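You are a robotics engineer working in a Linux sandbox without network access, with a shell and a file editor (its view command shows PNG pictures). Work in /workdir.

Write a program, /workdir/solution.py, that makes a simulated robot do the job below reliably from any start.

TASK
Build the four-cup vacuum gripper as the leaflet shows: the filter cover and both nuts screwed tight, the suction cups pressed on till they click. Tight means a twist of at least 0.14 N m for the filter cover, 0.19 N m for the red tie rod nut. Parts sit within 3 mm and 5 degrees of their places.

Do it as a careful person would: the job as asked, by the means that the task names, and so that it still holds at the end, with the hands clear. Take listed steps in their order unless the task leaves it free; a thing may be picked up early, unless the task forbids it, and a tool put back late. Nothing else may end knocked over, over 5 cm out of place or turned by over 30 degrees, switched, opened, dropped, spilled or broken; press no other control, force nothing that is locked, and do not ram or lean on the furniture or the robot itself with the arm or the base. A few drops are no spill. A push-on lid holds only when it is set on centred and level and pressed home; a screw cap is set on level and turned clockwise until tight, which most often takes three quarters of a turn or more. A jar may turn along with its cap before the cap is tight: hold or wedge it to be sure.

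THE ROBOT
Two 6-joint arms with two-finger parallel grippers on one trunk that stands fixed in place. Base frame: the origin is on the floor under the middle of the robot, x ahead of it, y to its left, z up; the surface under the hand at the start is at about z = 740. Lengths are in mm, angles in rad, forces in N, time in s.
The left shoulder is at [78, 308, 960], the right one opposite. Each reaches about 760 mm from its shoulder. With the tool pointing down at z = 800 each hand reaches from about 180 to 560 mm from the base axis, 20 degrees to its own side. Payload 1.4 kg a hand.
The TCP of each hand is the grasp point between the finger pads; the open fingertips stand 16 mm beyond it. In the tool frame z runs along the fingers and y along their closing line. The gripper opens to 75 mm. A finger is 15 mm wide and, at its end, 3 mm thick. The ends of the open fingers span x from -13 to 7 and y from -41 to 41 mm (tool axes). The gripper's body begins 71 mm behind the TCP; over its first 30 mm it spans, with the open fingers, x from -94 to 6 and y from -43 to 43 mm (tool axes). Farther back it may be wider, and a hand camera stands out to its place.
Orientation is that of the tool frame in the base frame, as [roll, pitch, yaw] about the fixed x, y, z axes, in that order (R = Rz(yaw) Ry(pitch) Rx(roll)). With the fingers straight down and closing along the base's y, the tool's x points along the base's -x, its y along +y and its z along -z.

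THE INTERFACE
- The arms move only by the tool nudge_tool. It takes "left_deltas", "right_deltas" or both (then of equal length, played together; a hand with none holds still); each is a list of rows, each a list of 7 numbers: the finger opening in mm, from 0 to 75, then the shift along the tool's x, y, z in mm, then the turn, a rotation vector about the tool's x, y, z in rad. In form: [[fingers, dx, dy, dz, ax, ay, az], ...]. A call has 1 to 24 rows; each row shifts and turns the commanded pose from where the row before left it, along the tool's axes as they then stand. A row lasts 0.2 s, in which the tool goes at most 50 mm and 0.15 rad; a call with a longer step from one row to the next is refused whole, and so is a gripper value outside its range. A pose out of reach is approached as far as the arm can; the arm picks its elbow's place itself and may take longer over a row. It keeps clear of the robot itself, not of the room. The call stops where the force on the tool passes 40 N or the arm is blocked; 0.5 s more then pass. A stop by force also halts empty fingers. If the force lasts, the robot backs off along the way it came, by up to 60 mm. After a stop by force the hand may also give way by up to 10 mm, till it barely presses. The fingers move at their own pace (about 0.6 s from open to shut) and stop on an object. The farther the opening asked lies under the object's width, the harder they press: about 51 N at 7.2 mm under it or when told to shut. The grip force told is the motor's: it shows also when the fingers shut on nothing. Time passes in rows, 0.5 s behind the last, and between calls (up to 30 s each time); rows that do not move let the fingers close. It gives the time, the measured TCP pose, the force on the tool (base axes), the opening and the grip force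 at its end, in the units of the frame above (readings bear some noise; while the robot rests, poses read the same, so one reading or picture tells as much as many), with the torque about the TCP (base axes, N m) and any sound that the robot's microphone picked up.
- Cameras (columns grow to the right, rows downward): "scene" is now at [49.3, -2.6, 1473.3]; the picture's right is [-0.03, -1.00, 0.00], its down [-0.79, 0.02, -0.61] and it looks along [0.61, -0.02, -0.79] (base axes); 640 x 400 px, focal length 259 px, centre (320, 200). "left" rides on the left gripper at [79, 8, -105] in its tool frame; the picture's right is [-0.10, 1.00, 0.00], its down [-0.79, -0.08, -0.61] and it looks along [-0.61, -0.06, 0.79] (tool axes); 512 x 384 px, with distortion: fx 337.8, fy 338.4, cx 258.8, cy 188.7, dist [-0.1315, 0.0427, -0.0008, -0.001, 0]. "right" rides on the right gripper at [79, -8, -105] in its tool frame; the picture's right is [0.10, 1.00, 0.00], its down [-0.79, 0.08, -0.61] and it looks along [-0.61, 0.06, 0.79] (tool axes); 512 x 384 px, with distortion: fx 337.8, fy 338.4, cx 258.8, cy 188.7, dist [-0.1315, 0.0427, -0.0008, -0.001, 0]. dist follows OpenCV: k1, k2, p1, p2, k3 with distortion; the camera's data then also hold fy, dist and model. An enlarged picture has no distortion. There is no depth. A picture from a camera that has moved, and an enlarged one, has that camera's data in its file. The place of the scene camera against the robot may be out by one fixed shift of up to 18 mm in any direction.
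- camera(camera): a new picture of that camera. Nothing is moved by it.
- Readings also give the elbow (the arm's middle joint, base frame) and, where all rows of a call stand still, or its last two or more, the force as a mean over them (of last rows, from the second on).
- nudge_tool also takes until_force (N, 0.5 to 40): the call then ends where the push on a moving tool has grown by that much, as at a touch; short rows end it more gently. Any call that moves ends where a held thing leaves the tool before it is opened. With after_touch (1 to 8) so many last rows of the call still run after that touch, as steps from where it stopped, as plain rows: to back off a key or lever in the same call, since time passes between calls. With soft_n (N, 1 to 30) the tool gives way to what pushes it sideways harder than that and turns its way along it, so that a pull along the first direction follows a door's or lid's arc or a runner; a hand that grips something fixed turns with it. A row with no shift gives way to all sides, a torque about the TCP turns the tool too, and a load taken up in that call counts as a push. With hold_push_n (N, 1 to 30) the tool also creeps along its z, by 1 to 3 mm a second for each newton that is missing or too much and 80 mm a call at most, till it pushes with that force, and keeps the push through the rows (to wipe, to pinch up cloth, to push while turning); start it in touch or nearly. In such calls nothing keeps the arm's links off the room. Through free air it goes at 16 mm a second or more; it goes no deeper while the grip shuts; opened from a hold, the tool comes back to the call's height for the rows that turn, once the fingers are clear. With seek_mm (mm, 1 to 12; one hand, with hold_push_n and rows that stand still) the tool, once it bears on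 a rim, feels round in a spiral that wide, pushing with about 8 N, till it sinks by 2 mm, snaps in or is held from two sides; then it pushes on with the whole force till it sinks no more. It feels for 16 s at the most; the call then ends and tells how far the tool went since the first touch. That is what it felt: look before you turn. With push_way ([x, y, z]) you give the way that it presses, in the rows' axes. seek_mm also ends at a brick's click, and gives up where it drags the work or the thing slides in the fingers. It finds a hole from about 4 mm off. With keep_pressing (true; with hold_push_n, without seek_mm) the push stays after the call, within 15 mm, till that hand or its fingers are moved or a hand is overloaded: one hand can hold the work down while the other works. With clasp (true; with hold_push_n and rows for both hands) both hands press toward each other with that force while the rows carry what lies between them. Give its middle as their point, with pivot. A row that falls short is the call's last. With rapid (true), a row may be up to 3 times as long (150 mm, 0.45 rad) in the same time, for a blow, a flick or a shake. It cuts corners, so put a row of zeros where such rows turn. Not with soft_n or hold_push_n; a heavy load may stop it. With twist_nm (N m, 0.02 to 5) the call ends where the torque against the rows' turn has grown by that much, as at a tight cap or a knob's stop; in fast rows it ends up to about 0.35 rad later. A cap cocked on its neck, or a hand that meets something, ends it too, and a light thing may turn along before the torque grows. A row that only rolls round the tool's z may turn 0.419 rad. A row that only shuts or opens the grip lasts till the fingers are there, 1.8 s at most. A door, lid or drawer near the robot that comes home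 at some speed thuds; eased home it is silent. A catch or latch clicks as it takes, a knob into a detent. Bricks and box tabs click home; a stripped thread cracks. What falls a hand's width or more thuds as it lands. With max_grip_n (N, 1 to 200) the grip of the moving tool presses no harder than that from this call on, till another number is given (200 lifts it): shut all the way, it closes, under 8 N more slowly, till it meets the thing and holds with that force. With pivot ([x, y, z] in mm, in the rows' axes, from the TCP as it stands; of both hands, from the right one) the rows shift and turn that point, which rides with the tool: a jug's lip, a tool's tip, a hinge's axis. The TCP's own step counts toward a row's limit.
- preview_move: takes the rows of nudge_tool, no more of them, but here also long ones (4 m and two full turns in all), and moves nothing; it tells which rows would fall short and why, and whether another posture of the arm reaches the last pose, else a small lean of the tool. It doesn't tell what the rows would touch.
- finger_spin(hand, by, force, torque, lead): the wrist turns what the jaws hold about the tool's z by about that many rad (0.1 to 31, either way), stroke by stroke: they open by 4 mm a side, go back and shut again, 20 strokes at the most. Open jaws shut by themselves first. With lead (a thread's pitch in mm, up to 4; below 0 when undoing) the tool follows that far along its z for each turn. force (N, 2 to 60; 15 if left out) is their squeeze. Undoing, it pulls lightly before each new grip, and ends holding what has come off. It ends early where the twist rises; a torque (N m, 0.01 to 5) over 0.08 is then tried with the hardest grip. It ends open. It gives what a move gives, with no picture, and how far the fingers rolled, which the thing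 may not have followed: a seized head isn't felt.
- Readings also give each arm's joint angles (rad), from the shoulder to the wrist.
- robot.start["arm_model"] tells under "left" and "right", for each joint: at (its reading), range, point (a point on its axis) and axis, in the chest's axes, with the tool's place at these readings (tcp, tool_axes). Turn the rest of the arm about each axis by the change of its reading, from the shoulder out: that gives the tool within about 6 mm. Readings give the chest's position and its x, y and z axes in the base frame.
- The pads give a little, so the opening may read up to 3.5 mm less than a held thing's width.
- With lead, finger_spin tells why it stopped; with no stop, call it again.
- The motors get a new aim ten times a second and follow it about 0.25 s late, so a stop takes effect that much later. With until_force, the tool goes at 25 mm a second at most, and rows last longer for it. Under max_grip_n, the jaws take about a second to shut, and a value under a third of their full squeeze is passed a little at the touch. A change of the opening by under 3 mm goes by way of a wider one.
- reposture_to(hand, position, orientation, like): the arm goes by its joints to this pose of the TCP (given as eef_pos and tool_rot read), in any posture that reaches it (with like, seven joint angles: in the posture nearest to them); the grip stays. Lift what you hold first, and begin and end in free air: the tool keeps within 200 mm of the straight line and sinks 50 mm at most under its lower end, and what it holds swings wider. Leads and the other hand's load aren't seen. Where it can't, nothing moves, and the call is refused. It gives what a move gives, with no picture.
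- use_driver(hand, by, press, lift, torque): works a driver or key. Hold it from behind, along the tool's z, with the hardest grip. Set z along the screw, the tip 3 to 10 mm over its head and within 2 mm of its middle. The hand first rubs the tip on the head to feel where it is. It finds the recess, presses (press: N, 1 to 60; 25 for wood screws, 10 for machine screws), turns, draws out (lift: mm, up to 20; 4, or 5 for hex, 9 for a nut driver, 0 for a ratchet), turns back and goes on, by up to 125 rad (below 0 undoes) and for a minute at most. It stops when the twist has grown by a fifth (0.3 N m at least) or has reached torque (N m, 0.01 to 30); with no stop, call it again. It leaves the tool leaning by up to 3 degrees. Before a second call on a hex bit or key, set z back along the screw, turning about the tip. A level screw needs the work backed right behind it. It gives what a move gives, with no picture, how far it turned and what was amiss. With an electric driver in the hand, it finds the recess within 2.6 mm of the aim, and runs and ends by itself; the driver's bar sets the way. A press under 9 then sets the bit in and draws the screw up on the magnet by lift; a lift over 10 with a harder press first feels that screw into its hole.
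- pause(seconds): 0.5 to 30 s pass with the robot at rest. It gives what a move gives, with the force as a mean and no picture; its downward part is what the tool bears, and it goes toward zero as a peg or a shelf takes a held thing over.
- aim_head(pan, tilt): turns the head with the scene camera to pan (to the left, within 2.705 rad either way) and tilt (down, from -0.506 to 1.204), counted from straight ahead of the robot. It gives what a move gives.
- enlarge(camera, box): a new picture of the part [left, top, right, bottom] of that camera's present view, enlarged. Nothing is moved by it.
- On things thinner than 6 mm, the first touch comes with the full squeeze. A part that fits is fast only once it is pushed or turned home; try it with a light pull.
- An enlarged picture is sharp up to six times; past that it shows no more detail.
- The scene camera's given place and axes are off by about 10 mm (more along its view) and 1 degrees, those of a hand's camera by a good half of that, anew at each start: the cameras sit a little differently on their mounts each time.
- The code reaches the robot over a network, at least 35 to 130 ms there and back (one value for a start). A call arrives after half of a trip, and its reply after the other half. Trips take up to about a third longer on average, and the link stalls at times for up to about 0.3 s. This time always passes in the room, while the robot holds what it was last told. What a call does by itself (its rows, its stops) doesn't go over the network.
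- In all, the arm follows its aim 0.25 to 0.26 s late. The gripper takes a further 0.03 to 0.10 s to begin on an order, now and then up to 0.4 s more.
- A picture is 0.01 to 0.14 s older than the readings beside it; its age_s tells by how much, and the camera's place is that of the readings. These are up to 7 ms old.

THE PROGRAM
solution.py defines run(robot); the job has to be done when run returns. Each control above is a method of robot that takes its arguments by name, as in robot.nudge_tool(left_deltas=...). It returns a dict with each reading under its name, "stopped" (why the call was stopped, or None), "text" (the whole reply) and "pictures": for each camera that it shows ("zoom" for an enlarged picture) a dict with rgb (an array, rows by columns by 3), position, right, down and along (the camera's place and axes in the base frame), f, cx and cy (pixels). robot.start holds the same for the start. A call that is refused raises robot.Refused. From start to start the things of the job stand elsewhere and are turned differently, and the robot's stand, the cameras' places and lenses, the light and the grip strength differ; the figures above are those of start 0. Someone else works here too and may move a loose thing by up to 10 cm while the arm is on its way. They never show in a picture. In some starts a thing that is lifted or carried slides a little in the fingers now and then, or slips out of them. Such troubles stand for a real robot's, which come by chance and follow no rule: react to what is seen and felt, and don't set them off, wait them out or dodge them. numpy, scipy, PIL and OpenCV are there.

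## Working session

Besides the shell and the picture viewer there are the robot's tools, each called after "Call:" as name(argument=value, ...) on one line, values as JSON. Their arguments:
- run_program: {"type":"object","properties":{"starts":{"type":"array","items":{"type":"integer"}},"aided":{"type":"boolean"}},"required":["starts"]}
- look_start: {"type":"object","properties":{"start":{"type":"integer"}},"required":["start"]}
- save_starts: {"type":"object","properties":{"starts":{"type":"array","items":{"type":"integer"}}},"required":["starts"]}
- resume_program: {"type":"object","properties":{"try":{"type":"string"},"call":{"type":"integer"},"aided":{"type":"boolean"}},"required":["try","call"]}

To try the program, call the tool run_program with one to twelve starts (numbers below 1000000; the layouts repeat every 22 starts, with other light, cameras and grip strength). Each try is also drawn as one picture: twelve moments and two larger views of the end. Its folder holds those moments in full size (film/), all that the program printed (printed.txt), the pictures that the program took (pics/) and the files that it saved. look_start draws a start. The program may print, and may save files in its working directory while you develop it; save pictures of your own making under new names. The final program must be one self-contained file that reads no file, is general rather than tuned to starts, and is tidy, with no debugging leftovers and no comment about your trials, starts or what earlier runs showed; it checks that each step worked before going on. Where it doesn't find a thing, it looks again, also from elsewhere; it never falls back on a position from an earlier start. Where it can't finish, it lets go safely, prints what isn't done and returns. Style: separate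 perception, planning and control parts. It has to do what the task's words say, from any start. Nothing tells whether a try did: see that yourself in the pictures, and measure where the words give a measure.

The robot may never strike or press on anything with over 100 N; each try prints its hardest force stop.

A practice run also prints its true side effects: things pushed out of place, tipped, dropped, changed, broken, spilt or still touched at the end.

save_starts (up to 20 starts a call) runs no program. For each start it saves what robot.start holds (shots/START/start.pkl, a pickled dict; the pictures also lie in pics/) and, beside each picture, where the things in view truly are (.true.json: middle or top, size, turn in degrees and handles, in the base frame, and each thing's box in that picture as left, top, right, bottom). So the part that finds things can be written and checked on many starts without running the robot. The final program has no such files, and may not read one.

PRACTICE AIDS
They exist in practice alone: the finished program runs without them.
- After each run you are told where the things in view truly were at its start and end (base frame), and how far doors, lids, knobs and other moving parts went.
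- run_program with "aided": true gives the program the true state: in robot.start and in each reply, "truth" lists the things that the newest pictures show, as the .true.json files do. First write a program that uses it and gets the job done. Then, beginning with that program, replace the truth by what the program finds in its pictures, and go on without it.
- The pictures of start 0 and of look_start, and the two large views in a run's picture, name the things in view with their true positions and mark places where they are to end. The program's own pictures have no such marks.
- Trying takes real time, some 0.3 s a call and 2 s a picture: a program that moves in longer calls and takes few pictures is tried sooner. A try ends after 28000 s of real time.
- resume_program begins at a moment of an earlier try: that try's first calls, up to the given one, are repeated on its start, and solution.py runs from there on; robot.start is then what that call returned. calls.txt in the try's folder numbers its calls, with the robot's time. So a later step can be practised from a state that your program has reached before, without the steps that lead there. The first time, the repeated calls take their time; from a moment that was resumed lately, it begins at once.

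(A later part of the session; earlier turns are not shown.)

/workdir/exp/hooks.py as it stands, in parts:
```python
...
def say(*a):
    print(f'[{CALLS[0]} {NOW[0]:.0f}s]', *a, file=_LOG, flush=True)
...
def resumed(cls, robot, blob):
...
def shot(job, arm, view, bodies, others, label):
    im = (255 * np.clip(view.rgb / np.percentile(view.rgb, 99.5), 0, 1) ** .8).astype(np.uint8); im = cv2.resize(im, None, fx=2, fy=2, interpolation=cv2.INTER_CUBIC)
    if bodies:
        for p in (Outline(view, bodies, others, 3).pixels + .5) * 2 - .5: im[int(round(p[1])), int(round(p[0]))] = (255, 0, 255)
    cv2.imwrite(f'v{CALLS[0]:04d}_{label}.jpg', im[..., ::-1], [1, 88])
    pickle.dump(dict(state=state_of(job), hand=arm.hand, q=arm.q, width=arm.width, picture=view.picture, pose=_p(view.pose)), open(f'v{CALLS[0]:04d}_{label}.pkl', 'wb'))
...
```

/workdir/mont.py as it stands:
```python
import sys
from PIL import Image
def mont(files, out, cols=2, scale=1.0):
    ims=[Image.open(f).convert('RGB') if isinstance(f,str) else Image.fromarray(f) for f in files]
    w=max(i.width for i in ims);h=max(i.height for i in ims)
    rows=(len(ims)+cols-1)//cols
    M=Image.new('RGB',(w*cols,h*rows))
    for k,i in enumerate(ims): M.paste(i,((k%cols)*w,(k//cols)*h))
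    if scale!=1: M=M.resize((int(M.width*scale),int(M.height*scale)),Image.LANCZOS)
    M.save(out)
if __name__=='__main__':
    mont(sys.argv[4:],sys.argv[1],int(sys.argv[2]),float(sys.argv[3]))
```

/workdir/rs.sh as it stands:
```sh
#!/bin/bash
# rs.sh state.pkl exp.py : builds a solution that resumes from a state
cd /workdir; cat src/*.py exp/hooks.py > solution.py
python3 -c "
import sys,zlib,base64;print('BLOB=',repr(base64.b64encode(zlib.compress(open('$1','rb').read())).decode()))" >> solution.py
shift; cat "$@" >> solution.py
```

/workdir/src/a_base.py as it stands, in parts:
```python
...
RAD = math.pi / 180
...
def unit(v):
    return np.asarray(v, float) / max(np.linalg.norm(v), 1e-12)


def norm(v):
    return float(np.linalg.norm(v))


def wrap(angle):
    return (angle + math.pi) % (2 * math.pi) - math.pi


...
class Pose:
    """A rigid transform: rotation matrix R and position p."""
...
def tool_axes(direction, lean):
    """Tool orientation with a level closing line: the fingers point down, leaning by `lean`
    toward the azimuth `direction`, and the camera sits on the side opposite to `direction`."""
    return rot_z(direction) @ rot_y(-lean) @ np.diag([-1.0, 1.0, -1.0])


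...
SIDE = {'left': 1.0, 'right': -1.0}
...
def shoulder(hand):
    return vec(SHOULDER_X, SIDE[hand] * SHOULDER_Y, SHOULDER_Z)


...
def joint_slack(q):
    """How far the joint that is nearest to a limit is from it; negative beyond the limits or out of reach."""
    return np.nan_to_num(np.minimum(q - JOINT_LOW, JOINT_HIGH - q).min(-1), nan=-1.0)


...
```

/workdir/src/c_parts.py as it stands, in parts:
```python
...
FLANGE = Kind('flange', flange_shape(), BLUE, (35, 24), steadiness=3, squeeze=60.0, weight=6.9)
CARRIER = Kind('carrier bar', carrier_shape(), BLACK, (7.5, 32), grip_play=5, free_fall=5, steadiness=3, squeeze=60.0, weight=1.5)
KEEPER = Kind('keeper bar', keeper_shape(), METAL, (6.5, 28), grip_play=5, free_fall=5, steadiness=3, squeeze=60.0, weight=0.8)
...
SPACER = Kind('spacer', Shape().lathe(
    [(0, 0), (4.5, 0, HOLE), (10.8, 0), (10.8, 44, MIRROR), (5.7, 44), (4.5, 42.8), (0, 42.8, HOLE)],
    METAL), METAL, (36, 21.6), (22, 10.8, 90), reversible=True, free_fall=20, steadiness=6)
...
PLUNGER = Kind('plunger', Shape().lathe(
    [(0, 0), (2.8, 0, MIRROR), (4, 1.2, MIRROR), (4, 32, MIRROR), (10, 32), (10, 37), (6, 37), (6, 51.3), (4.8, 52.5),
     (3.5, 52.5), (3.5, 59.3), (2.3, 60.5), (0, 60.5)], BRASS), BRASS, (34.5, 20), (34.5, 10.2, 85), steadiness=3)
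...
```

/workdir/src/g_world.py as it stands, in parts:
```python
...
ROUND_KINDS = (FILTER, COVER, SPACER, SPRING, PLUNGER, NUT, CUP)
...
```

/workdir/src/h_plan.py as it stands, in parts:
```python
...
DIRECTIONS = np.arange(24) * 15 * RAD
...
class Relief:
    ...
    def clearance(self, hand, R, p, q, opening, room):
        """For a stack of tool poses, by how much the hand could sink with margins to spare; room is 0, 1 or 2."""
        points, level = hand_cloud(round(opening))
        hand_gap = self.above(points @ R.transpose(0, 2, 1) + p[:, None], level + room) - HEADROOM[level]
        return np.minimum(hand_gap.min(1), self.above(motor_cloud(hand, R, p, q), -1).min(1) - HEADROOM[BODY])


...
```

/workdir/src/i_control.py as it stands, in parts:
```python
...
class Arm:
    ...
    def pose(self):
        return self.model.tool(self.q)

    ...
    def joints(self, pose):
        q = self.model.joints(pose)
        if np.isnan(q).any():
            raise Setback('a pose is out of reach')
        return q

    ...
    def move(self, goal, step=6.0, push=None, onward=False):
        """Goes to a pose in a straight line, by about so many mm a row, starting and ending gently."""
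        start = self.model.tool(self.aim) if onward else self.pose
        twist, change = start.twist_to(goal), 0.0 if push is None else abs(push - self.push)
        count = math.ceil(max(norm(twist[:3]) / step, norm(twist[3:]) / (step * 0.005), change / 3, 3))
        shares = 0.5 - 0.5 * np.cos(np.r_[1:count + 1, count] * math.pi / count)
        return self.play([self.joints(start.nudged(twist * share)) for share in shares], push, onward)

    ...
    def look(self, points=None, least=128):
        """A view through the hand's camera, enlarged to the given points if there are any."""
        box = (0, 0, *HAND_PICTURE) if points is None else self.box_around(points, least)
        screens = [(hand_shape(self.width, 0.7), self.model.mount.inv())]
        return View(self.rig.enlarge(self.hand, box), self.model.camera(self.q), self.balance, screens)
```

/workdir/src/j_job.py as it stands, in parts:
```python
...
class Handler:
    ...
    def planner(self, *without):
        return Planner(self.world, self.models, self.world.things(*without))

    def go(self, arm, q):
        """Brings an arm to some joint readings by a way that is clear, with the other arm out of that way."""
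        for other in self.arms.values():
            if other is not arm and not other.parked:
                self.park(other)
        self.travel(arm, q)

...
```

```bash
cd /workdir && grep -v "load \|width\|sight \|assembly\|^  *\^\|File \|TRUE\|rise\|at grip\|CHECK" runs/016_start7/log.txt | cut -c1-200 | sed 's/  */ /g'
```

```text
[70 119s] PLAN flange [427.46 100.94 796. ] l dir58 lean0 open41 > l dir-65 lean0 open41 0.0 final
[79 136s] put down 1.0 -29.153414298384632
[84 147s] lowered [-0.01 -0.27 -0.49] [-0.1 -0.2 -0.1]
[88 152s] PLAN filter element [578.42 325.17 761.02] l dir120 lean0 open33.2 > l dir0 lean0 open33.2 0.6 final
[106 183s] tap 0 0 before [ 0.05 0.08 -2.24] [ 0.1 -0.1 -0.1]
[107 184s] after [-0.73 0.35 -0.44] [ 0.2 0.1 -0.2] [-0.1, -0.3, 3.7]
[111 190s] tap 1.3 0 before [ 1.16 -0.22 -1.84] [-0. -0.1 0. ]
[112 192s] after [-0.52 -0.54 0.87] [-0.1 0. 0. ] [-0.2, 0.1, 0.7]
[116 197s] tap -1.3 0 before [ 0.58 -0.03 -2.52] [ 0.1 0.3 -0.1]
[117 199s] after [ 1.28 -1.07 5.34] [-0.1 -0.3 -0.1] [0.1, -0.4, 0.3]
[118 200s] SHORT filter element [ 0.1 -0.34 -2.58] [-0.1 -0.4 0. ] [-1.3, 0.6, 3.6]
[123 204s] VERIFY filter element 0.79 [ 0.69 -0.32 22.81] [-0.02 0.02 1. ]
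[123 204s] PLAN filter cover [531.06 -10.93 751.77] r dir0 lean24 open48.2 > r dir15 lean24 open48.2 1.3 stop
[132 222s] put down 1.0 -4.779611417543833
[136 230s] lowered [-2.23 -2.43 -1.86] [-0.4 0.4 0.2]
[140 234s] PLAN filter cover [367.57 -2.16 754.88] l dir0 lean0 open48.2 > l dir15 lean0 open48.2 0.0 final
[157 261s] before [ -0.67 0.98 -10.64] [ 0.1 0.1 -0. ]
[158 263s] after [-0.66 0.77 -9.75] [ 0.1 0.1 -0. ] [1.1, 0.2, 7.9]
[158 263s] span 75.0
[162 270s] turn 75.0 z 36.46 [ 0.43 -0.25 2.17] [ 0. -0.4 -0.6] T [-0.01, -0.01, 0.03] F [0.6, 0.0, 3.3] 31.0 [('r cover', [360.0, 119.0, 784.0], 136.0, 0, [772.0, 796.0]), (' flange', [360.0, 119.0
[168 283s] turn 150.0 z 34.26 [ 0.84 -0.48 4.38] [-0. -0.3 -0.5] T [0.02, 0.03, 0.03] F [0.5, 0.4, 2.6] 31.7 [('r cover', [359.0, 119.0, 784.0], 62.0, 0, [772.0, 795.0]), (' flange', [359.0, 119.0, 
[174 295s] turn 225.0 z 33.95 [0.22 0.32 4.69] [-0.3 -0.5 -0.6] T [-0.05, -0.16, 0.02] F [-0.6, 0.6, 1.4] 31.0 [('r cover', [359.0, 119.0, 783.0], -13.0, 0, [771.0, 795.0]), (' flange', [359.0, 119.0,
[180 308s] turn 300.0 z 35.45 [-0.76 -1.85 3.19] [-0.2 -0.3 -0.6] T [0.03, -0.12, 0.02] F [1.1, 0.0, 3.5] 31.7 [('r cover', [361.0, 120.0, 783.0], -87.0, 0, [771.0, 795.0]), (' flange', [361.0, 120.0
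[186 320s] turn 375.0 z 34.15 [ 0.05 -2.84 4.48] [-0.6 -0.4 -0.8] T [0.0, -0.17, 0.06] F [-0.6, 0.3, 2.7] 31.0 [('r cover', [361.0, 120.0, 783.0], -161.0, 0, [771.0, 794.0]), (' flange', [361.0, 120.
[192 333s] turn 450.0 z 34.65 [-0.45 -1.46 3.99] [-0.2 -0.3 -0.5] T [0.07, 0.0, 0.03] F [1.3, -1.0, 2.6] 31.7 [('r cover', [361.0, 120.0, 782.0], 125.0, 0, [771.0, 794.0]), (' flange', [361.0, 120.0,
[198 345s] turn 525.0 z 34.84 [-0.06 -1.95 3.79] [-0.5 -0.3 -0.6] T [-0.01, 0.08, 0.03] F [1.4, 0.4, 1.7] 31.3 [('r cover', [361.0, 119.0, 782.0], 50.0, 0, [770.0, 794.0]), (' flange', [361.0, 119.0,
[204 358s] turn 600.0 z 35.44 [-0.87 -1.05 3.19] [-0.3 -0.4 -0.6] T [0.0, -0.03, -0.01] F [-0.3, 1.4, 3.4] 31.7 [('r cover', [361.0, 119.0, 782.0], -23.0, 0, [770.0, 794.0]), (' flange', [361.0, 119.
[210 370s] turn 675.0 z 34.74 [-0.75 -1.07 3.89] [-0.1 -0.2 -0.3] T [-0.08, -0.02, 0.02] F [0.3, 2.5, 3.2] 31.7 [('r cover', [361.0, 119.0, 781.0], -98.0, 0, [770.0, 793.0]), (' flange', [361.0, 119.
[216 383s] turn 750.0 z 34.75 [-1.26 -0.57 3.89] [ 0.1 -0.3 -0.4] T [0.01, 0.03, -0.03] F [0.3, -0.5, 3.7] 31.3 [('r cover', [361.0, 119.0, 781.0], -171.0, 0, [769.0, 793.0]), (' flange', [361.0, 119
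[222 396s] turn 825.0 z 35.73 [-1.17 -0.46 2.91] [-0.3 -0.2 -0.4] T [0.01, 0.04, 0.0] F [1.6, 0.8, 4.4] 31.7 [('r cover', [361.0, 118.0, 781.0], 115.0, 0, [769.0, 793.0]), (' flange', [361.0, 118.0, 
[228 408s] turn 900.0 z 35.04 [-1.99 1.03 3.59] [ 0. -0.4 -0.5] T [0.1, -0.13, 0.0] F [-0.4, 0.1, 2.1] 31.3 [('r cover', [361.0, 119.0, 781.0], 41.0, 0, [769.0, 792.0]), (' flange', [361.0, 119.0, 
[234 421s] turn 975.0 z 34.83 [-1.68 0.42 3.8 ] [-0.3 -0.3 -0.5] T [-0.03, -0.06, -0.01] F [0.0, -0.1, 2.6] 31.7 [('r cover', [362.0, 118.0, 780.0], -32.0, 0, [769.0, 792.0]), (' flange', [362.0, 11
[240 434s] turn 1050.0 z 35.13 [-2.38 1.91 3.5 ] [ 0.2 -0.2 -0.4] T [-0.14, 0.07, 0.01] F [0.3, -0.6, 2.8] 31.0 [('r cover', [362.0, 118.0, 780.0], -106.0, 0, [768.0, 792.0]), (' flange', [362.0, 11
[248 444s] VERIFY filter cover 0.4 [ 0.25 -1.35 31.23] [0. 0.01 1. ]
[248 444s] PLAN spacer [412.34 496.11 762.01] l dir0 lean0 open38.6 > l dir-120 lean0 open38.6 0.1 final
[265 470s] tap 0 0 before [ 0.43 -0.59 -0.24] [-0. -0.2 -0.1]
[266 471s] after [-0.45 0.28 1.18] [ 0.1 0.2 -0. ] [0.5, 0.1, 0.9]
[270 477s] tap 1.3 0 before [ 0.38 -1.03 -1.84] [ 0. -0.1 -0.1]
[271 479s] after [-0.09 -0.1 3.85] [ 0. -0.1 0. ] [-0.5, 0.1, 0.9]
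[272 483s] SHORT spacer [ 0.95 -0.37 -4. ] [ 0. -0.4 -0. ] [-0.8, 0.1, 0.7]
[277 489s] VERIFY spacer 0.68 [-81.05 0.49 15.48] [-0. -0. 1.]
[277 489s] PLAN spacer [579.94 276.04 770. ] l dir-120 lean-6 open38.6 > l dir-150 lean-6 open38.6 0.4 final
[293 511s] tap 0 0 before [ 0.49 0.74 -2.91] [ 0.1 -0.1 -0. ]
[294 512s] after [-0.78 -1.05 3.89] [-0.1 0.2 0. ] [-0.5, -0.1, -0.2]
[295 517s] SHORT spacer [-0.41 -1.65 -5.31] [-0.4 0.3 -0.1] [0.0, 0.6, -0.9]
[300 522s] VERIFY spacer 0.68 [80.06 0.46 11.34] [-0.01 0.01 1. ]
[300 522s] PLAN carrier bar [526.36 415.88 765.98] l dir2 lean6 open43 > l dir-110 lean6 open49 0.4 final
[315 549s] tap 0 0 before [ 0.56 -0.32 -3.39] [ 0. 0.1 -0. ]
[316 551s] after [0.07 0.28 5.97] [-0.3 -0.4 -0.1] [-0.4, 0.9, -2.6]
[317 554s] SHORT carrier bar [ 0.84 -0.78 0.75] [-0.1 -0.3 -0.1] [-1.2, -0.4, 0.9]
[322 558s] VERIFY carrier bar 0.87 [-0. -0.05 55.26] [-0.01 0. 1. ]
[322 558s] PLAN spring [320.69 -87.95 749.9 ] l dir-150 lean0 open34.4 > l dir75 lean0 open34.4 0.0 final
[339 588s] tap 0 0 before [-0.07 0.52 -2.36] [-0. -0.1 0. ]
[340 590s] after [-0.63 -0.6 1.32] [0. 0. 0.] [-0.6, -0.6, 3.2]
[344 596s] tap 1.3 0 before [ 0.72 -1.14 -1.46] [-0.2 -0. -0.1]
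[345 597s] after [0.13 0.32 1.55] [-0.2 -0. -0.1] [-0.8, 0.0, 2.5]
[349 603s] tap -1.3 0 before [-0.11 -0.61 -0.79] [ 0.1 -0. 0. ]
[350 604s] after [-0.2 0.46 1.41] [ 0.1 -0. 0.1] [-0.4, 0.3, 2.6]
[354 610s] tap 0 1.3 before [ 1.51 -0.33 -1.05] [-0.2 0. -0.3]
[355 612s] after [ 1.01 -0.04 1.43] [-0.1 -0.1 0.2] [-1.4, 1.4, 3.6]
[359 618s] tap 0 -1.3 before [ 1.31 -1.03 -0.89] [ 0.1 -0. -0. ]
[360 619s] after [0.62 0.04 1.21] [ 0.1 -0. -0. ] [-1.0, 0.1, 1.3]
[364 625s] tap 2.6 0 before [ 0.65 -0.21 -1.95] [-0.2 -0.2 -0. ]
[365 626s] after [-0.09 -0.07 4.54] [-0.1 -0.1 -0. ] [-0.3, 0.5, 0.7]
[366 628s] SHORT spring [0.64 1.12 3.1 ] [ 0.4 0.2 -0. ] [-1.4, 0.4, 2.4]
[371 632s] VERIFY spring 0.64 [-39.73 0.23 68.21] [-0.01 -0.02 1. ]
[371 632s] PLAN spring [318.89 -49.11 749.9 ] l dir-135 lean0 open34.4 > l dir30 lean0 open34.4 0.0 final
[389 665s] tap 0 0 before [ 0.81 -0.09 -1.97] [-0.1 0.1 0. ]
[390 666s] after [-0.65 0.14 3.13] [ 0. 0.2 -0. ] [-0.2, -0.1, -0.1]
[391 668s] SHORT spring [-0.67 0.21 2.18] [ 0.4 -0.3 0. ] [-0.5, 0.7, 0.7]
[396 672s] VERIFY spring 0.58 [40.02 0.05 68.45] [-0.02 -0.01 1. ]
[396 672s] PLAN spring [ 347.04 -297.79 757.89] r dir45 lean0 open34.4 > r dir0 lean0 open34.4 1.0 stop
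[405 689s] put down 1.0 -3.8483768470983932
[409 697s] lowered [-0.7 0.46 -0.5 ] [-0.3 -0. 0.1]
[413 701s] PLAN spring [365.03 -4.77 750.33] l dir0 lean0 open34.4 > l dir30 lean0 open34.4 0.0 final
[430 730s] tap 0 0 before [-0.48 -0.08 -3.53] [ 0.1 -0.2 -0.2]
[431 732s] after [ 0.77 -0.2 1.36] [ 0.1 -0.1 -0. ] [-0.1, -0.3, 4.4]
[435 737s] tap 1.3 0 before [ 1.03 0.37 -1.51] [-0.3 -0.2 -0.1]
[436 739s] after [-0.83 0.24 1.17] [ 0.1 0.3 -0.1] [0.7, 0.4, 2.6]
[440 745s] tap -1.3 0 before [-0.53 -0.14 -2.81] [-0.2 0. -0.1]
[441 746s] after [ 0.5 -0.15 1.37] [0.1 0. 0. ] [-0.2, 0.1, 2.3]
[445 752s] tap 0 1.3 before [-0.31 0.47 -3.82] [ 0.1 0.2 -0.3]
[446 754s] after [-0.57 0.54 1.48] [ 0.1 0.2 -0.1] [-0.3, 0.5, 3.1]
[450 760s] tap 0 -1.3 before [ 0.31 0.16 -4.22] [0.1 0.3 0.1]
[451 761s] after [-0.84 0.33 1.38] [-0.1 0.4 -0.2] [-2.0, 0.6, 0.8]
[455 767s] tap 2.6 0 before [-1.87 0.11 -5.11] [0.1 0.6 0. ]
[456 769s] after [-0.23 0.3 1.59] [-0.3 0.3 0.1] [-0.3, 0.5, 3.9]
[460 775s] tap -2.6 0 before [ 0.1 0.01 -1.5 ] [-0.3 -0. 0.2]
[461 776s] after [-0.67 -1.21 3.76] [ 0.2 0. -0.1] [-1.5, -0.5, 1.3]
[462 778s] SHORT spring [-1.16 -0.74 3.15] [0.3 0.3 0.1] [0.1, -0.3, 2.7]
[467 782s] VERIFY spring 0.7 [-120.73 -0.88 67.85] [-0.01 -0.01 1. ]
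[467 782s] PLAN spring [ 558.45 -411.57 749.91] r dir-120 lean-12 open34.4 > r dir-60 lean-12 open34.4 0.2 final
[484 810s] tap 0 0 before [-0.48 0.39 -2.53] [ 0.2 0.2 -0. ]
[485 811s] after [0.21 0.01 3.67] [0.1 0. 0.3] [0.0, -0.1, 0.9]
[486 812s] SHORT spring [0.61 0.77 2.37] [ 0.1 -0.3 -0.1] [-0.8, -0.2, 1.6]
[491 817s] VERIFY spring 0.54 [119.98 -0.34 69.28] [-0.01 -0. 1. ]
[491 817s] PLAN plunger [ 378.23 -117.12 770.24] l dir-165 lean-12 open37 > l dir75 lean-12 open37 0.4 final
[510 855s] tap 0 0 before [-0.87 0.79 -3.04] [0.3 0.1 0.1]
[511 857s] after [-0.83 0.47 0.95] [0.3 0.3 0. ] [-0.2, 0.6, 2.6]
[515 862s] tap 1.3 0 before [ 0.65 0.05 -1.95] [ 0.1 -0.4 0.2]
[516 864s] after [-0.59 -0.27 0.26] [0.1 0. 0. ] [0.2, 0.3, 2.5]
[520 870s] tap -1.3 0 before [-0.74 0.47 -1.85] [-0.1 -0. 0.4]
[521 871s] after [-0.07 -0.85 4.04] [ 0. 0.2 -0. ] [0.2, -0.3, 0.1]
[522 873s] SHORT plunger [ 0.2 -0.52 1.99] [ 0.2 0.1 -0.1] [-0.6, -0.2, 2.0]
[527 877s] VERIFY plunger 0.85 [-40.3 -0.03 54.86] [-0. -0.01 1. ]
[527 877s] PLAN plunger [461.66 -86.35 770.24] r dir0 lean12 open37 > r dir30 lean12 open37 0.2 final
[544 904s] tap 0 0 before [ 0.25 -0.39 -2.53] [ 0.2 0.1 -0. ]
[545 906s] after [-0.56 -0.87 1.67] [-0.1 0.3 0. ] [0.6, 0.0, 0.9]
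[549 912s] tap 1.3 0 before [ 0.45 0.26 -3.65] [-0.2 0.2 0.1]
[550 913s] after [-0.46 -0.55 0.06] [-0.4 -0. -0.2] [0.0, -0.3, -0.3]
[554 919s] tap -1.3 0 before [ 0.47 0.3 -1.23] [ 0.1 -0.1 -0. ]
[555 921s] after [-0.35 0.07 1.97] [ 0.2 0.1 -0.1] [-0.4, -0.1, 1.0]
[559 926s] tap 0 1.3 before [ 0.62 0.71 -2.39] [-0.2 -0. 0.2]
[560 928s] after [-0.79 -1.39 1.75] [-0.2 0.3 0.1] [-1.8, -2.6, -0.2]
[564 934s] tap 0 -1.3 before [ 1.08 0.16 -1.9 ] [-0.2 -0.2 0.2]
[565 935s] after [-0.52 -0.89 0.41] [-0.1 -0. -0.1] [-1.4, -0.7, 1.3]
[569 941s] tap 2.6 0 before [-0.16 -0.8 -4.04] [-0.2 0.3 -0.1]
[570 943s] after [-1. -0.71 0.35] [-0.1 0.1 -0.1] [0.4, 0.4, 2.9]
[574 948s] tap -2.6 0 before [-0.41 0.11 -1.92] [ 0.2 -0.3 0. ]
[575 950s] after [-1.5 -1.19 0.49] [-0.4 0.2 0. ] [-0.3, 0.1, 2.9]
[576 952s] FAILED Traceback (most recent call last):
 step(job,slot); break
 ~~~~^^^^^^^^^^
 if not job.enter(arm,slot,seated,5.0): raise Setback('no entry')
<run_path>.Setback: no entry
```

```bash
cd /workdir/runs/016_start7 && ls v05[2-9]*.jpg; grep -A8 "^\[527 .*PLAN" log.txt | cut -c1-160; grep -A9 "618s\|^\[348.*PLAN" ../016_start5/log.txt | cut -c1-160 | head -12; python3 ../../mont.py ../../tmp/a.png 2 0.7 $(ls v05[2-4]*.jpg | tail -4)
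```

```text
v0526_assembly.jpg
v0527_verify.jpg
v0530_sight.jpg
v0536_load.jpg
v0538_assembly.jpg
v0540_assembly.jpg
v0541_load.jpg
[527 877s] PLAN plunger [461.66 -86.35 770.24] r dir0 lean12 open37 > r dir30 lean12 open37 0.2 final
[530 885s] sight plunger 0.75 0.64 [ 0.99 -1.23 -0.05] [-0.  -0.1 -0. ]
[533 890s] at grip [0.48 0.31 0.87] [-0.1  0.2 -0.1]
[534 892s] width 19.1 20
[536 894s] load 0.42 388 [-0.72 -0.39  0.76] [-1.3  1.2  0.3] at [-4.1  -0.39  6.11] 19.1
[538 898s] assembly 0.65 910 [ 1.58 -0.43 -0.24] [ 0.1 -0.1  0.1]
[540 900s] assembly 0.64 908 [-0.59  0.49 -0.27] [ 0.1 -0.   0. ]
[541 900s] load 0.52 366 [-0.12  0.07  0.06] [-0.8 -0.3  0.2] at [-4.22 -0.32  6.18] 19.1
[541 900s] rise 0
[348 608s] PLAN spring [ 241.7  -418.66  749.9 ] r dir30 lean-6 open34.4 > r dir-60 lean-6 open34.4 0.1 final
[350 614s] sight spring 0.72 0.46 [ 0.62 -0.82  0.02] [ 0.1 -0.1  0. ]
[353 618s] at grip [ 1.61 -0.12  0.72] [-0.1 -0.3  0.1]
[354 620s] width 16.9 17.4
[356 622s] load 0.7 200 [ 0.1   0.21 -0.66] [-0.3 -6.  -0.1] at [-1.86  0.21  7.58] 16.9
[359 629s] assembly 0.62 700 [ 0.28  0.37 -0.34] [-0. -0. -0.]
[361 631s] assembly 0.61 600 [ 0.6  -0.65 -0.08] [-0.  -0.  -0.2]
[362 631s] load 0.73 199 [ 1.29 -0.1  -1.26] [0.1 2.5 0. ] at [-0.57  0.12  6.32] 16.9
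[362 631s] rise 0
[365 636s] tap 0 0 before [-1.23 -0.52 -3.44] [-0.1  0.3 -0.2]
[366 638s]     after [-1.02 -0.49 -2.32] [-0.5  0.6  0.2] [1.1, 0.3, 4.5]
[370 644s] tap 1.3 0 before [-0.51  1.41 -3.4 ] [ 0.1 -0.1  0.2]
```

View /workdir/tmp/a.png

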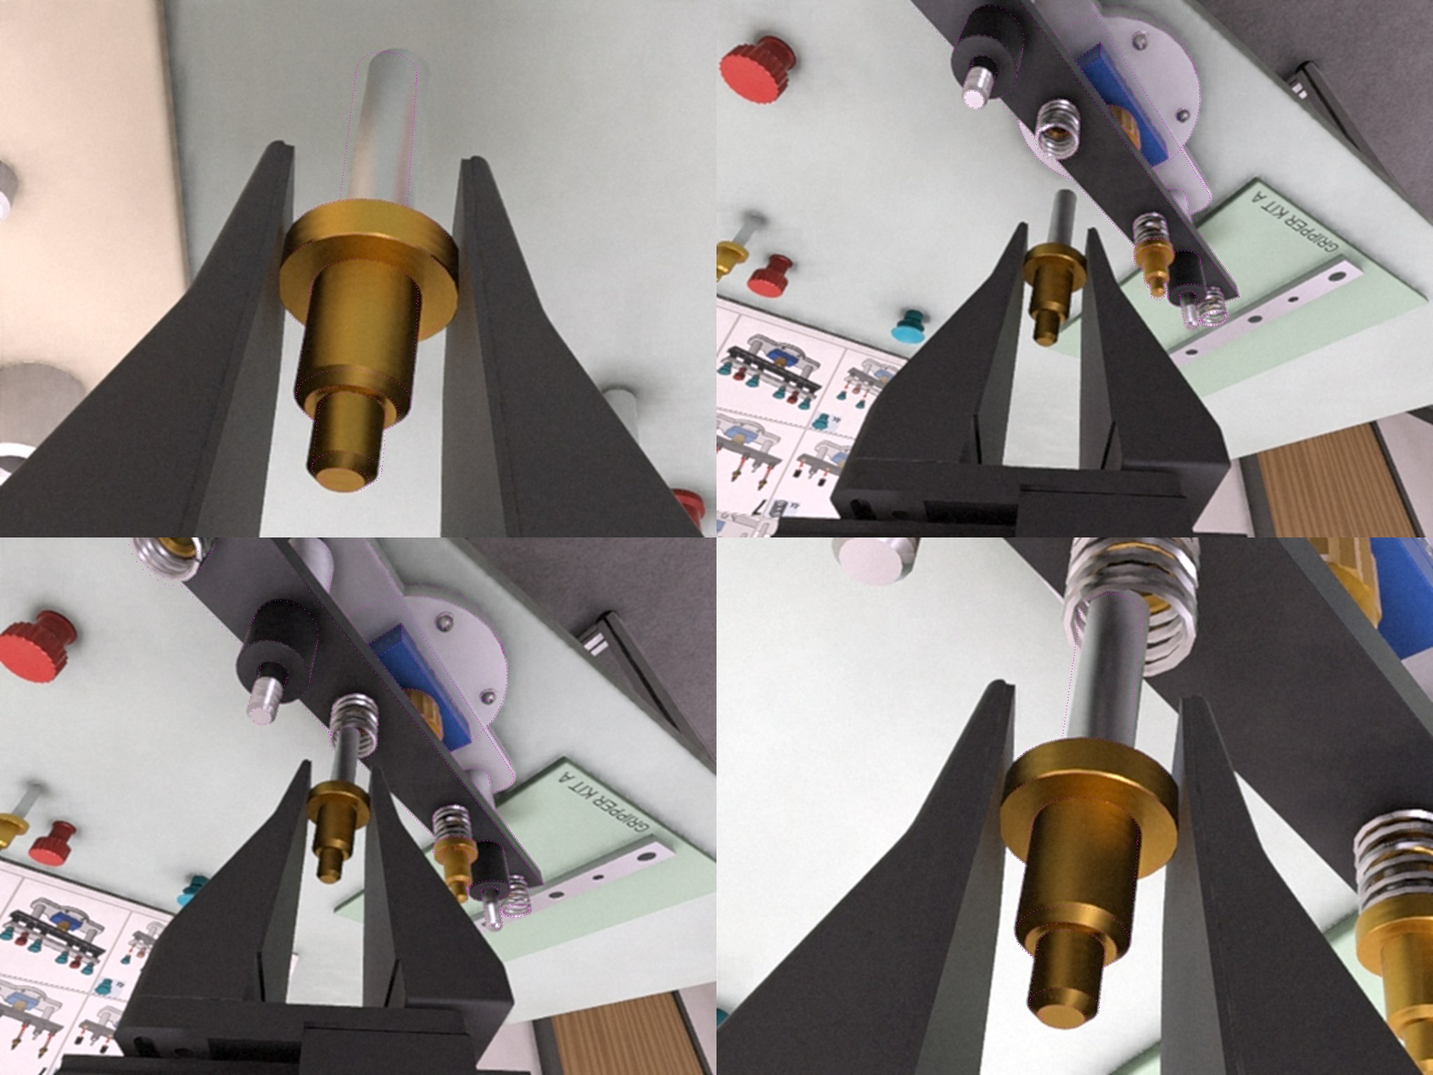

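```bash
cd /workdir && cat shapefit.py; ls runs/016_start*/v*.pkl | sed 's/.*_//' | sort | uniq -c
```

```text
from models0 import *
def shapefit(build,par,free,groups,reaches=(6,4,3,2,2),sig=None,verbose=True):
    """groups: list of dict(items=[(view,arg)],pose=Pose,prior=6x6,others=[]); build(par,arg)->Shape"""
    par=dict(par); p0=np.array([par[k] for k in free],float); n=len(free)
    for g in groups: g.setdefault('start',g['pose'])
    for reach in reaches:
        N=n+6*len(groups); H=np.zeros((N,N)); b=np.zeros(N); sup=[]
        for gi,g in enumerate(groups):
            T=g['pose']; ss=[]
            for view,arg in g['items']:
                sh=build(par,arg); o=Outline(view,[(sh,T)],g.get('others',()),3.0)
                if len(o)<10: continue
                eye=T.inv()(view.pose.p); sp=2.0**(round(2*math.log2(3.0/view.scale(T(sh.middle))))/2)
                base=sh.edges(eye,sp)[0]; J=np.zeros((len(o),N)); Jp=edge_jacobian(view,o,T.p); J[:,n+6*gi:n+6*gi+6]=Jp
                for j,k in enumerate(free):
                    for eps in (1e-3,-1e-3,1e-5):
                        q=build({**par,k:par[k]+eps},arg).edges(eye,sp)[0]
                        if len(q)==len(base): J[:,j]=(((q-base)[o.index]/eps)@T.R.T*Jp[:,:3]).sum(1); break
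                off,w=find_edges(view,o,reach); ss.append(np.mean(w*np.exp(-.5*off**2)))
                w=w/(1+(off/(.5*reach))**2)**2/(.5*reach)**2*min(1,150/len(o))
                H+=(J*w[:,None]).T@J; b+=J.T@(w*off)
            s=slice(n+6*gi,n+6*gi+6); H[s,s]+=g['prior']; b[s]-=g['prior']@g['start'].twist_to(T); g['support']=np.mean(ss) if ss else 0
        S=np.array([(sig or {}).get(k,1.5) for k in free],float)
        H[:n,:n]+=np.diag(1/S**2); b[:n]-=(np.array([par[k] for k in free])-p0)/S**2
        x=np.linalg.solve(H,b)
        for j,k in enumerate(free): par[k]+=x[j]
        for gi,g in enumerate(groups): g['pose']=g['pose'].nudged(x[n+6*gi:n+6*gi+6])
    sd=np.sqrt(np.diag(np.linalg.inv(H)))
    if verbose: print(', '.join('%s=%.2f(%.2f)'%(k,par[k],sd[j]) for j,k in enumerate(free))); print(np.array([g['support'] for g in groups]))
    return par
     50 assembly.pkl
     40 load.pkl
     26 sight.pkl
     16 verify.pkl
```

```bash
cd /workdir && cat > exp/e10.py <<'E'

def run(robot):
    job=resumed(Handler,robot,BLOB); w=job.world; P=job.planner()
    for hand in SIDE:
      arm=job.arms[hand]; m=arm.model; arm.opening=75.
      for kind in ROUND_KINDS+(CARRIER,KEEPER,FLANGE):
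        ts=[t for t in w.loose+[w.assembly] if t.kind is kind]
        t,h=min(((t,h) for t in ts for h in SIDE),key=lambda th:abs(norm((th[0].middle-shoulder(th[1]))[:2])-400))
        if h!=hand: continue
        spots=[t.pose((x,0,z)) for x,z in {CARRIER:[(-100,15),(60,15)],KEEPER:[(-100,5),(60,5)],FLANGE:[(0,28),(80,100)]}[kind]] if not kind.round else [t.middle]
        for spot in spots:
          used=[]
          for lean in (-15,10,30,50):
            c=[]
            for d in DIRECTIONS:
              for dist in (180,210,250):
                R=tool_axes(d,lean*RAD); pose=Pose(R,spot-R@(dist*unit((-.36,0,1))+m.mount.p)); q=m.joints(pose)
                if joint_slack(q)>.1 and P.relief.clearance(hand,R[None],pose.p[None],q[None],75,2)[0]>8:
                    c.append((dist/60-min([abs(wrap(d-u)) for u in used]+[1.2]),d,q)); break
            if not c: continue
            _,d,q=min(c,key=lambda x:x[0]); used.append(d)
            try: job.go(arm,q)
            except Setback as e: say(e); continue
            arm.move(arm.pose); r=22 if kind.round and kind is not PLUNGER and kind is not SPACER else 32
            v=arm.look(spot+r*np.r_[np.eye(3),-np.eye(3)],86); shot(job,arm,v,[],[],kind.name.split()[-1 if kind.round else 0]); say(kind.name,lean)
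E
./rs.sh runs/016_start5/state_0086.pkl exp/e10.py
```

```text
(no output)
```

Call:
resume_program(try="016_start5", call=86)

```text
start 5: the program ran to its end; ended at 468 s after 167 calls; force stops 0; side effects: none; picture: runs/017_start5/film.png
truly, at the start (base frame, mm): gripper flange middle [432.0, -20.0, 796.0], turned -89.0 degrees; filter element middle [293.0, 40.0, 753.0], turned -61.0 degrees; spacer tube middle [568.0, 65.0, 762.0], turned -19.0 degrees; spacer tube middle [267.0, -33.0, 762.0], turned 58.0 degrees; carrier bar middle [442.0, 370.0, 766.0], turned -5.0 degrees; keeper bar middle [351.0, 262.0, 752.0], turned -176.0 degrees; coil spring middle [499.0, -557.0, 750.0], turned 86.0 degrees; cup plunger middle [440.0, -349.0, 778.0], turned -173.0 degrees; coil spring middle [656.0, -362.0, 750.0], turned -56.0 degrees; cup plunger middle [361.0, -456.0, 778.0], turned 18.0 degrees; coil spring middle [530.0, -410.0, 758.0], turned -141.0 degrees; cup plunger middle [591.0, -122.0, 770.0], turned 58.0 degrees; coil spring middle [224.0, -428.0, 750.0], turned 102.0 degrees; cup plunger middle [632.0, -495.0, 770.0], turned 18.0 degrees; filter cover middle [326.0, 96.0, 752.0], turned 53.0 degrees; red tie rod nut middle [275.0, -291.0, 763.0], turned 76.0 degrees
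truly, at the end (base frame, mm): gripper flange middle [394.0, 40.0, 796.0], turned -90.0 degrees; filter element middle [293.0, 40.0, 753.0], turned -61.0 degrees; spacer tube middle [568.0, 65.0, 762.0], turned -19.0 degrees; spacer tube middle [267.0, -33.0, 762.0], turned 58.0 degrees; carrier bar middle [442.0, 370.0, 766.0], turned -5.0 degrees; keeper bar middle [351.0, 262.0, 752.0], turned -176.0 degrees; coil spring middle [499.0, -557.0, 750.0], turned 86.0 degrees; cup plunger middle [440.0, -349.0, 778.0], turned -173.0 degrees; coil spring middle [656.0, -362.0, 750.0], turned -56.0 degrees; coil spring middle [530.0, -410.0, 758.0], turned -141.0 degrees; cup plunger middle [591.0, -122.0, 770.0], turned 58.0 degrees; cup plunger middle [632.0, -495.0, 770.0], turned 18.0 degrees; filter cover middle [326.0, 96.0, 752.0], turned 53.0 degrees; red tie rod nut middle [275.0, -291.0, 763.0], turned 76.0 degrees; red tie rod nut middle [395.0, -181.0, 755.0], turned 77.0 degrees; suction cup middle [450.0, -183.0, 752.0], turned -9.0 degrees
```

```bash
cd /workdir/runs/017_start5 && ls v*.jpg | tr '\n' ' '; python3 ../../mont.py ../../tmp/a.png 4 0.45 $(ls v*element.jpg | tail -2) $(ls v*cover.jpg | tail -2) $(ls v*spacer.jpg | tail -2) $(ls v*spring.jpg | tail -2) $(ls v*plunger.jpg | tail -2) $(ls v*nut.jpg | tail -2) $(ls v*cup.jpg | tail -2) $(ls v*carrier.jpg | tail -2)
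```

```text
v0091_cover.jpg v0094_cover.jpg v0097_cover.jpg v0100_cover.jpg v0103_spacer.jpg v0107_spacer.jpg v0110_spacer.jpg v0113_spacer.jpg v0117_carrier.jpg v0120_carrier.jpg v0123_carrier.jpg v0127_carrier.jpg v0130_carrier.jpg v0133_carrier.jpg v0136_carrier.jpg v0139_carrier.jpg v0142_keeper.jpg v0145_keeper.jpg v0149_keeper.jpg v0152_keeper.jpg v0155_keeper.jpg v0158_keeper.jpg v0162_keeper.jpg v0165_keeper.jpg v0168_flange.jpg v0172_flange.jpg v0175_flange.jpg v0178_flange.jpg v0181_flange.jpg v0184_flange.jpg v0187_flange.jpg v0190_flange.jpg v0194_element.jpg v0197_element.jpg v0200_element.jpg v0204_element.jpg v0207_spring.jpg v0210_spring.jpg v0213_spring.jpg v0216_spring.jpg v0219_plunger.jpg v0222_plunger.jpg v0226_plunger.jpg v0229_plunger.jpg v0232_nut.jpg v0235_nut.jpg v0238_nut.jpg v0241_nut.jpg v0244_cup.jpg v0247_cup.jpg v0250_cup.jpg v0253_cup.jpg 
```

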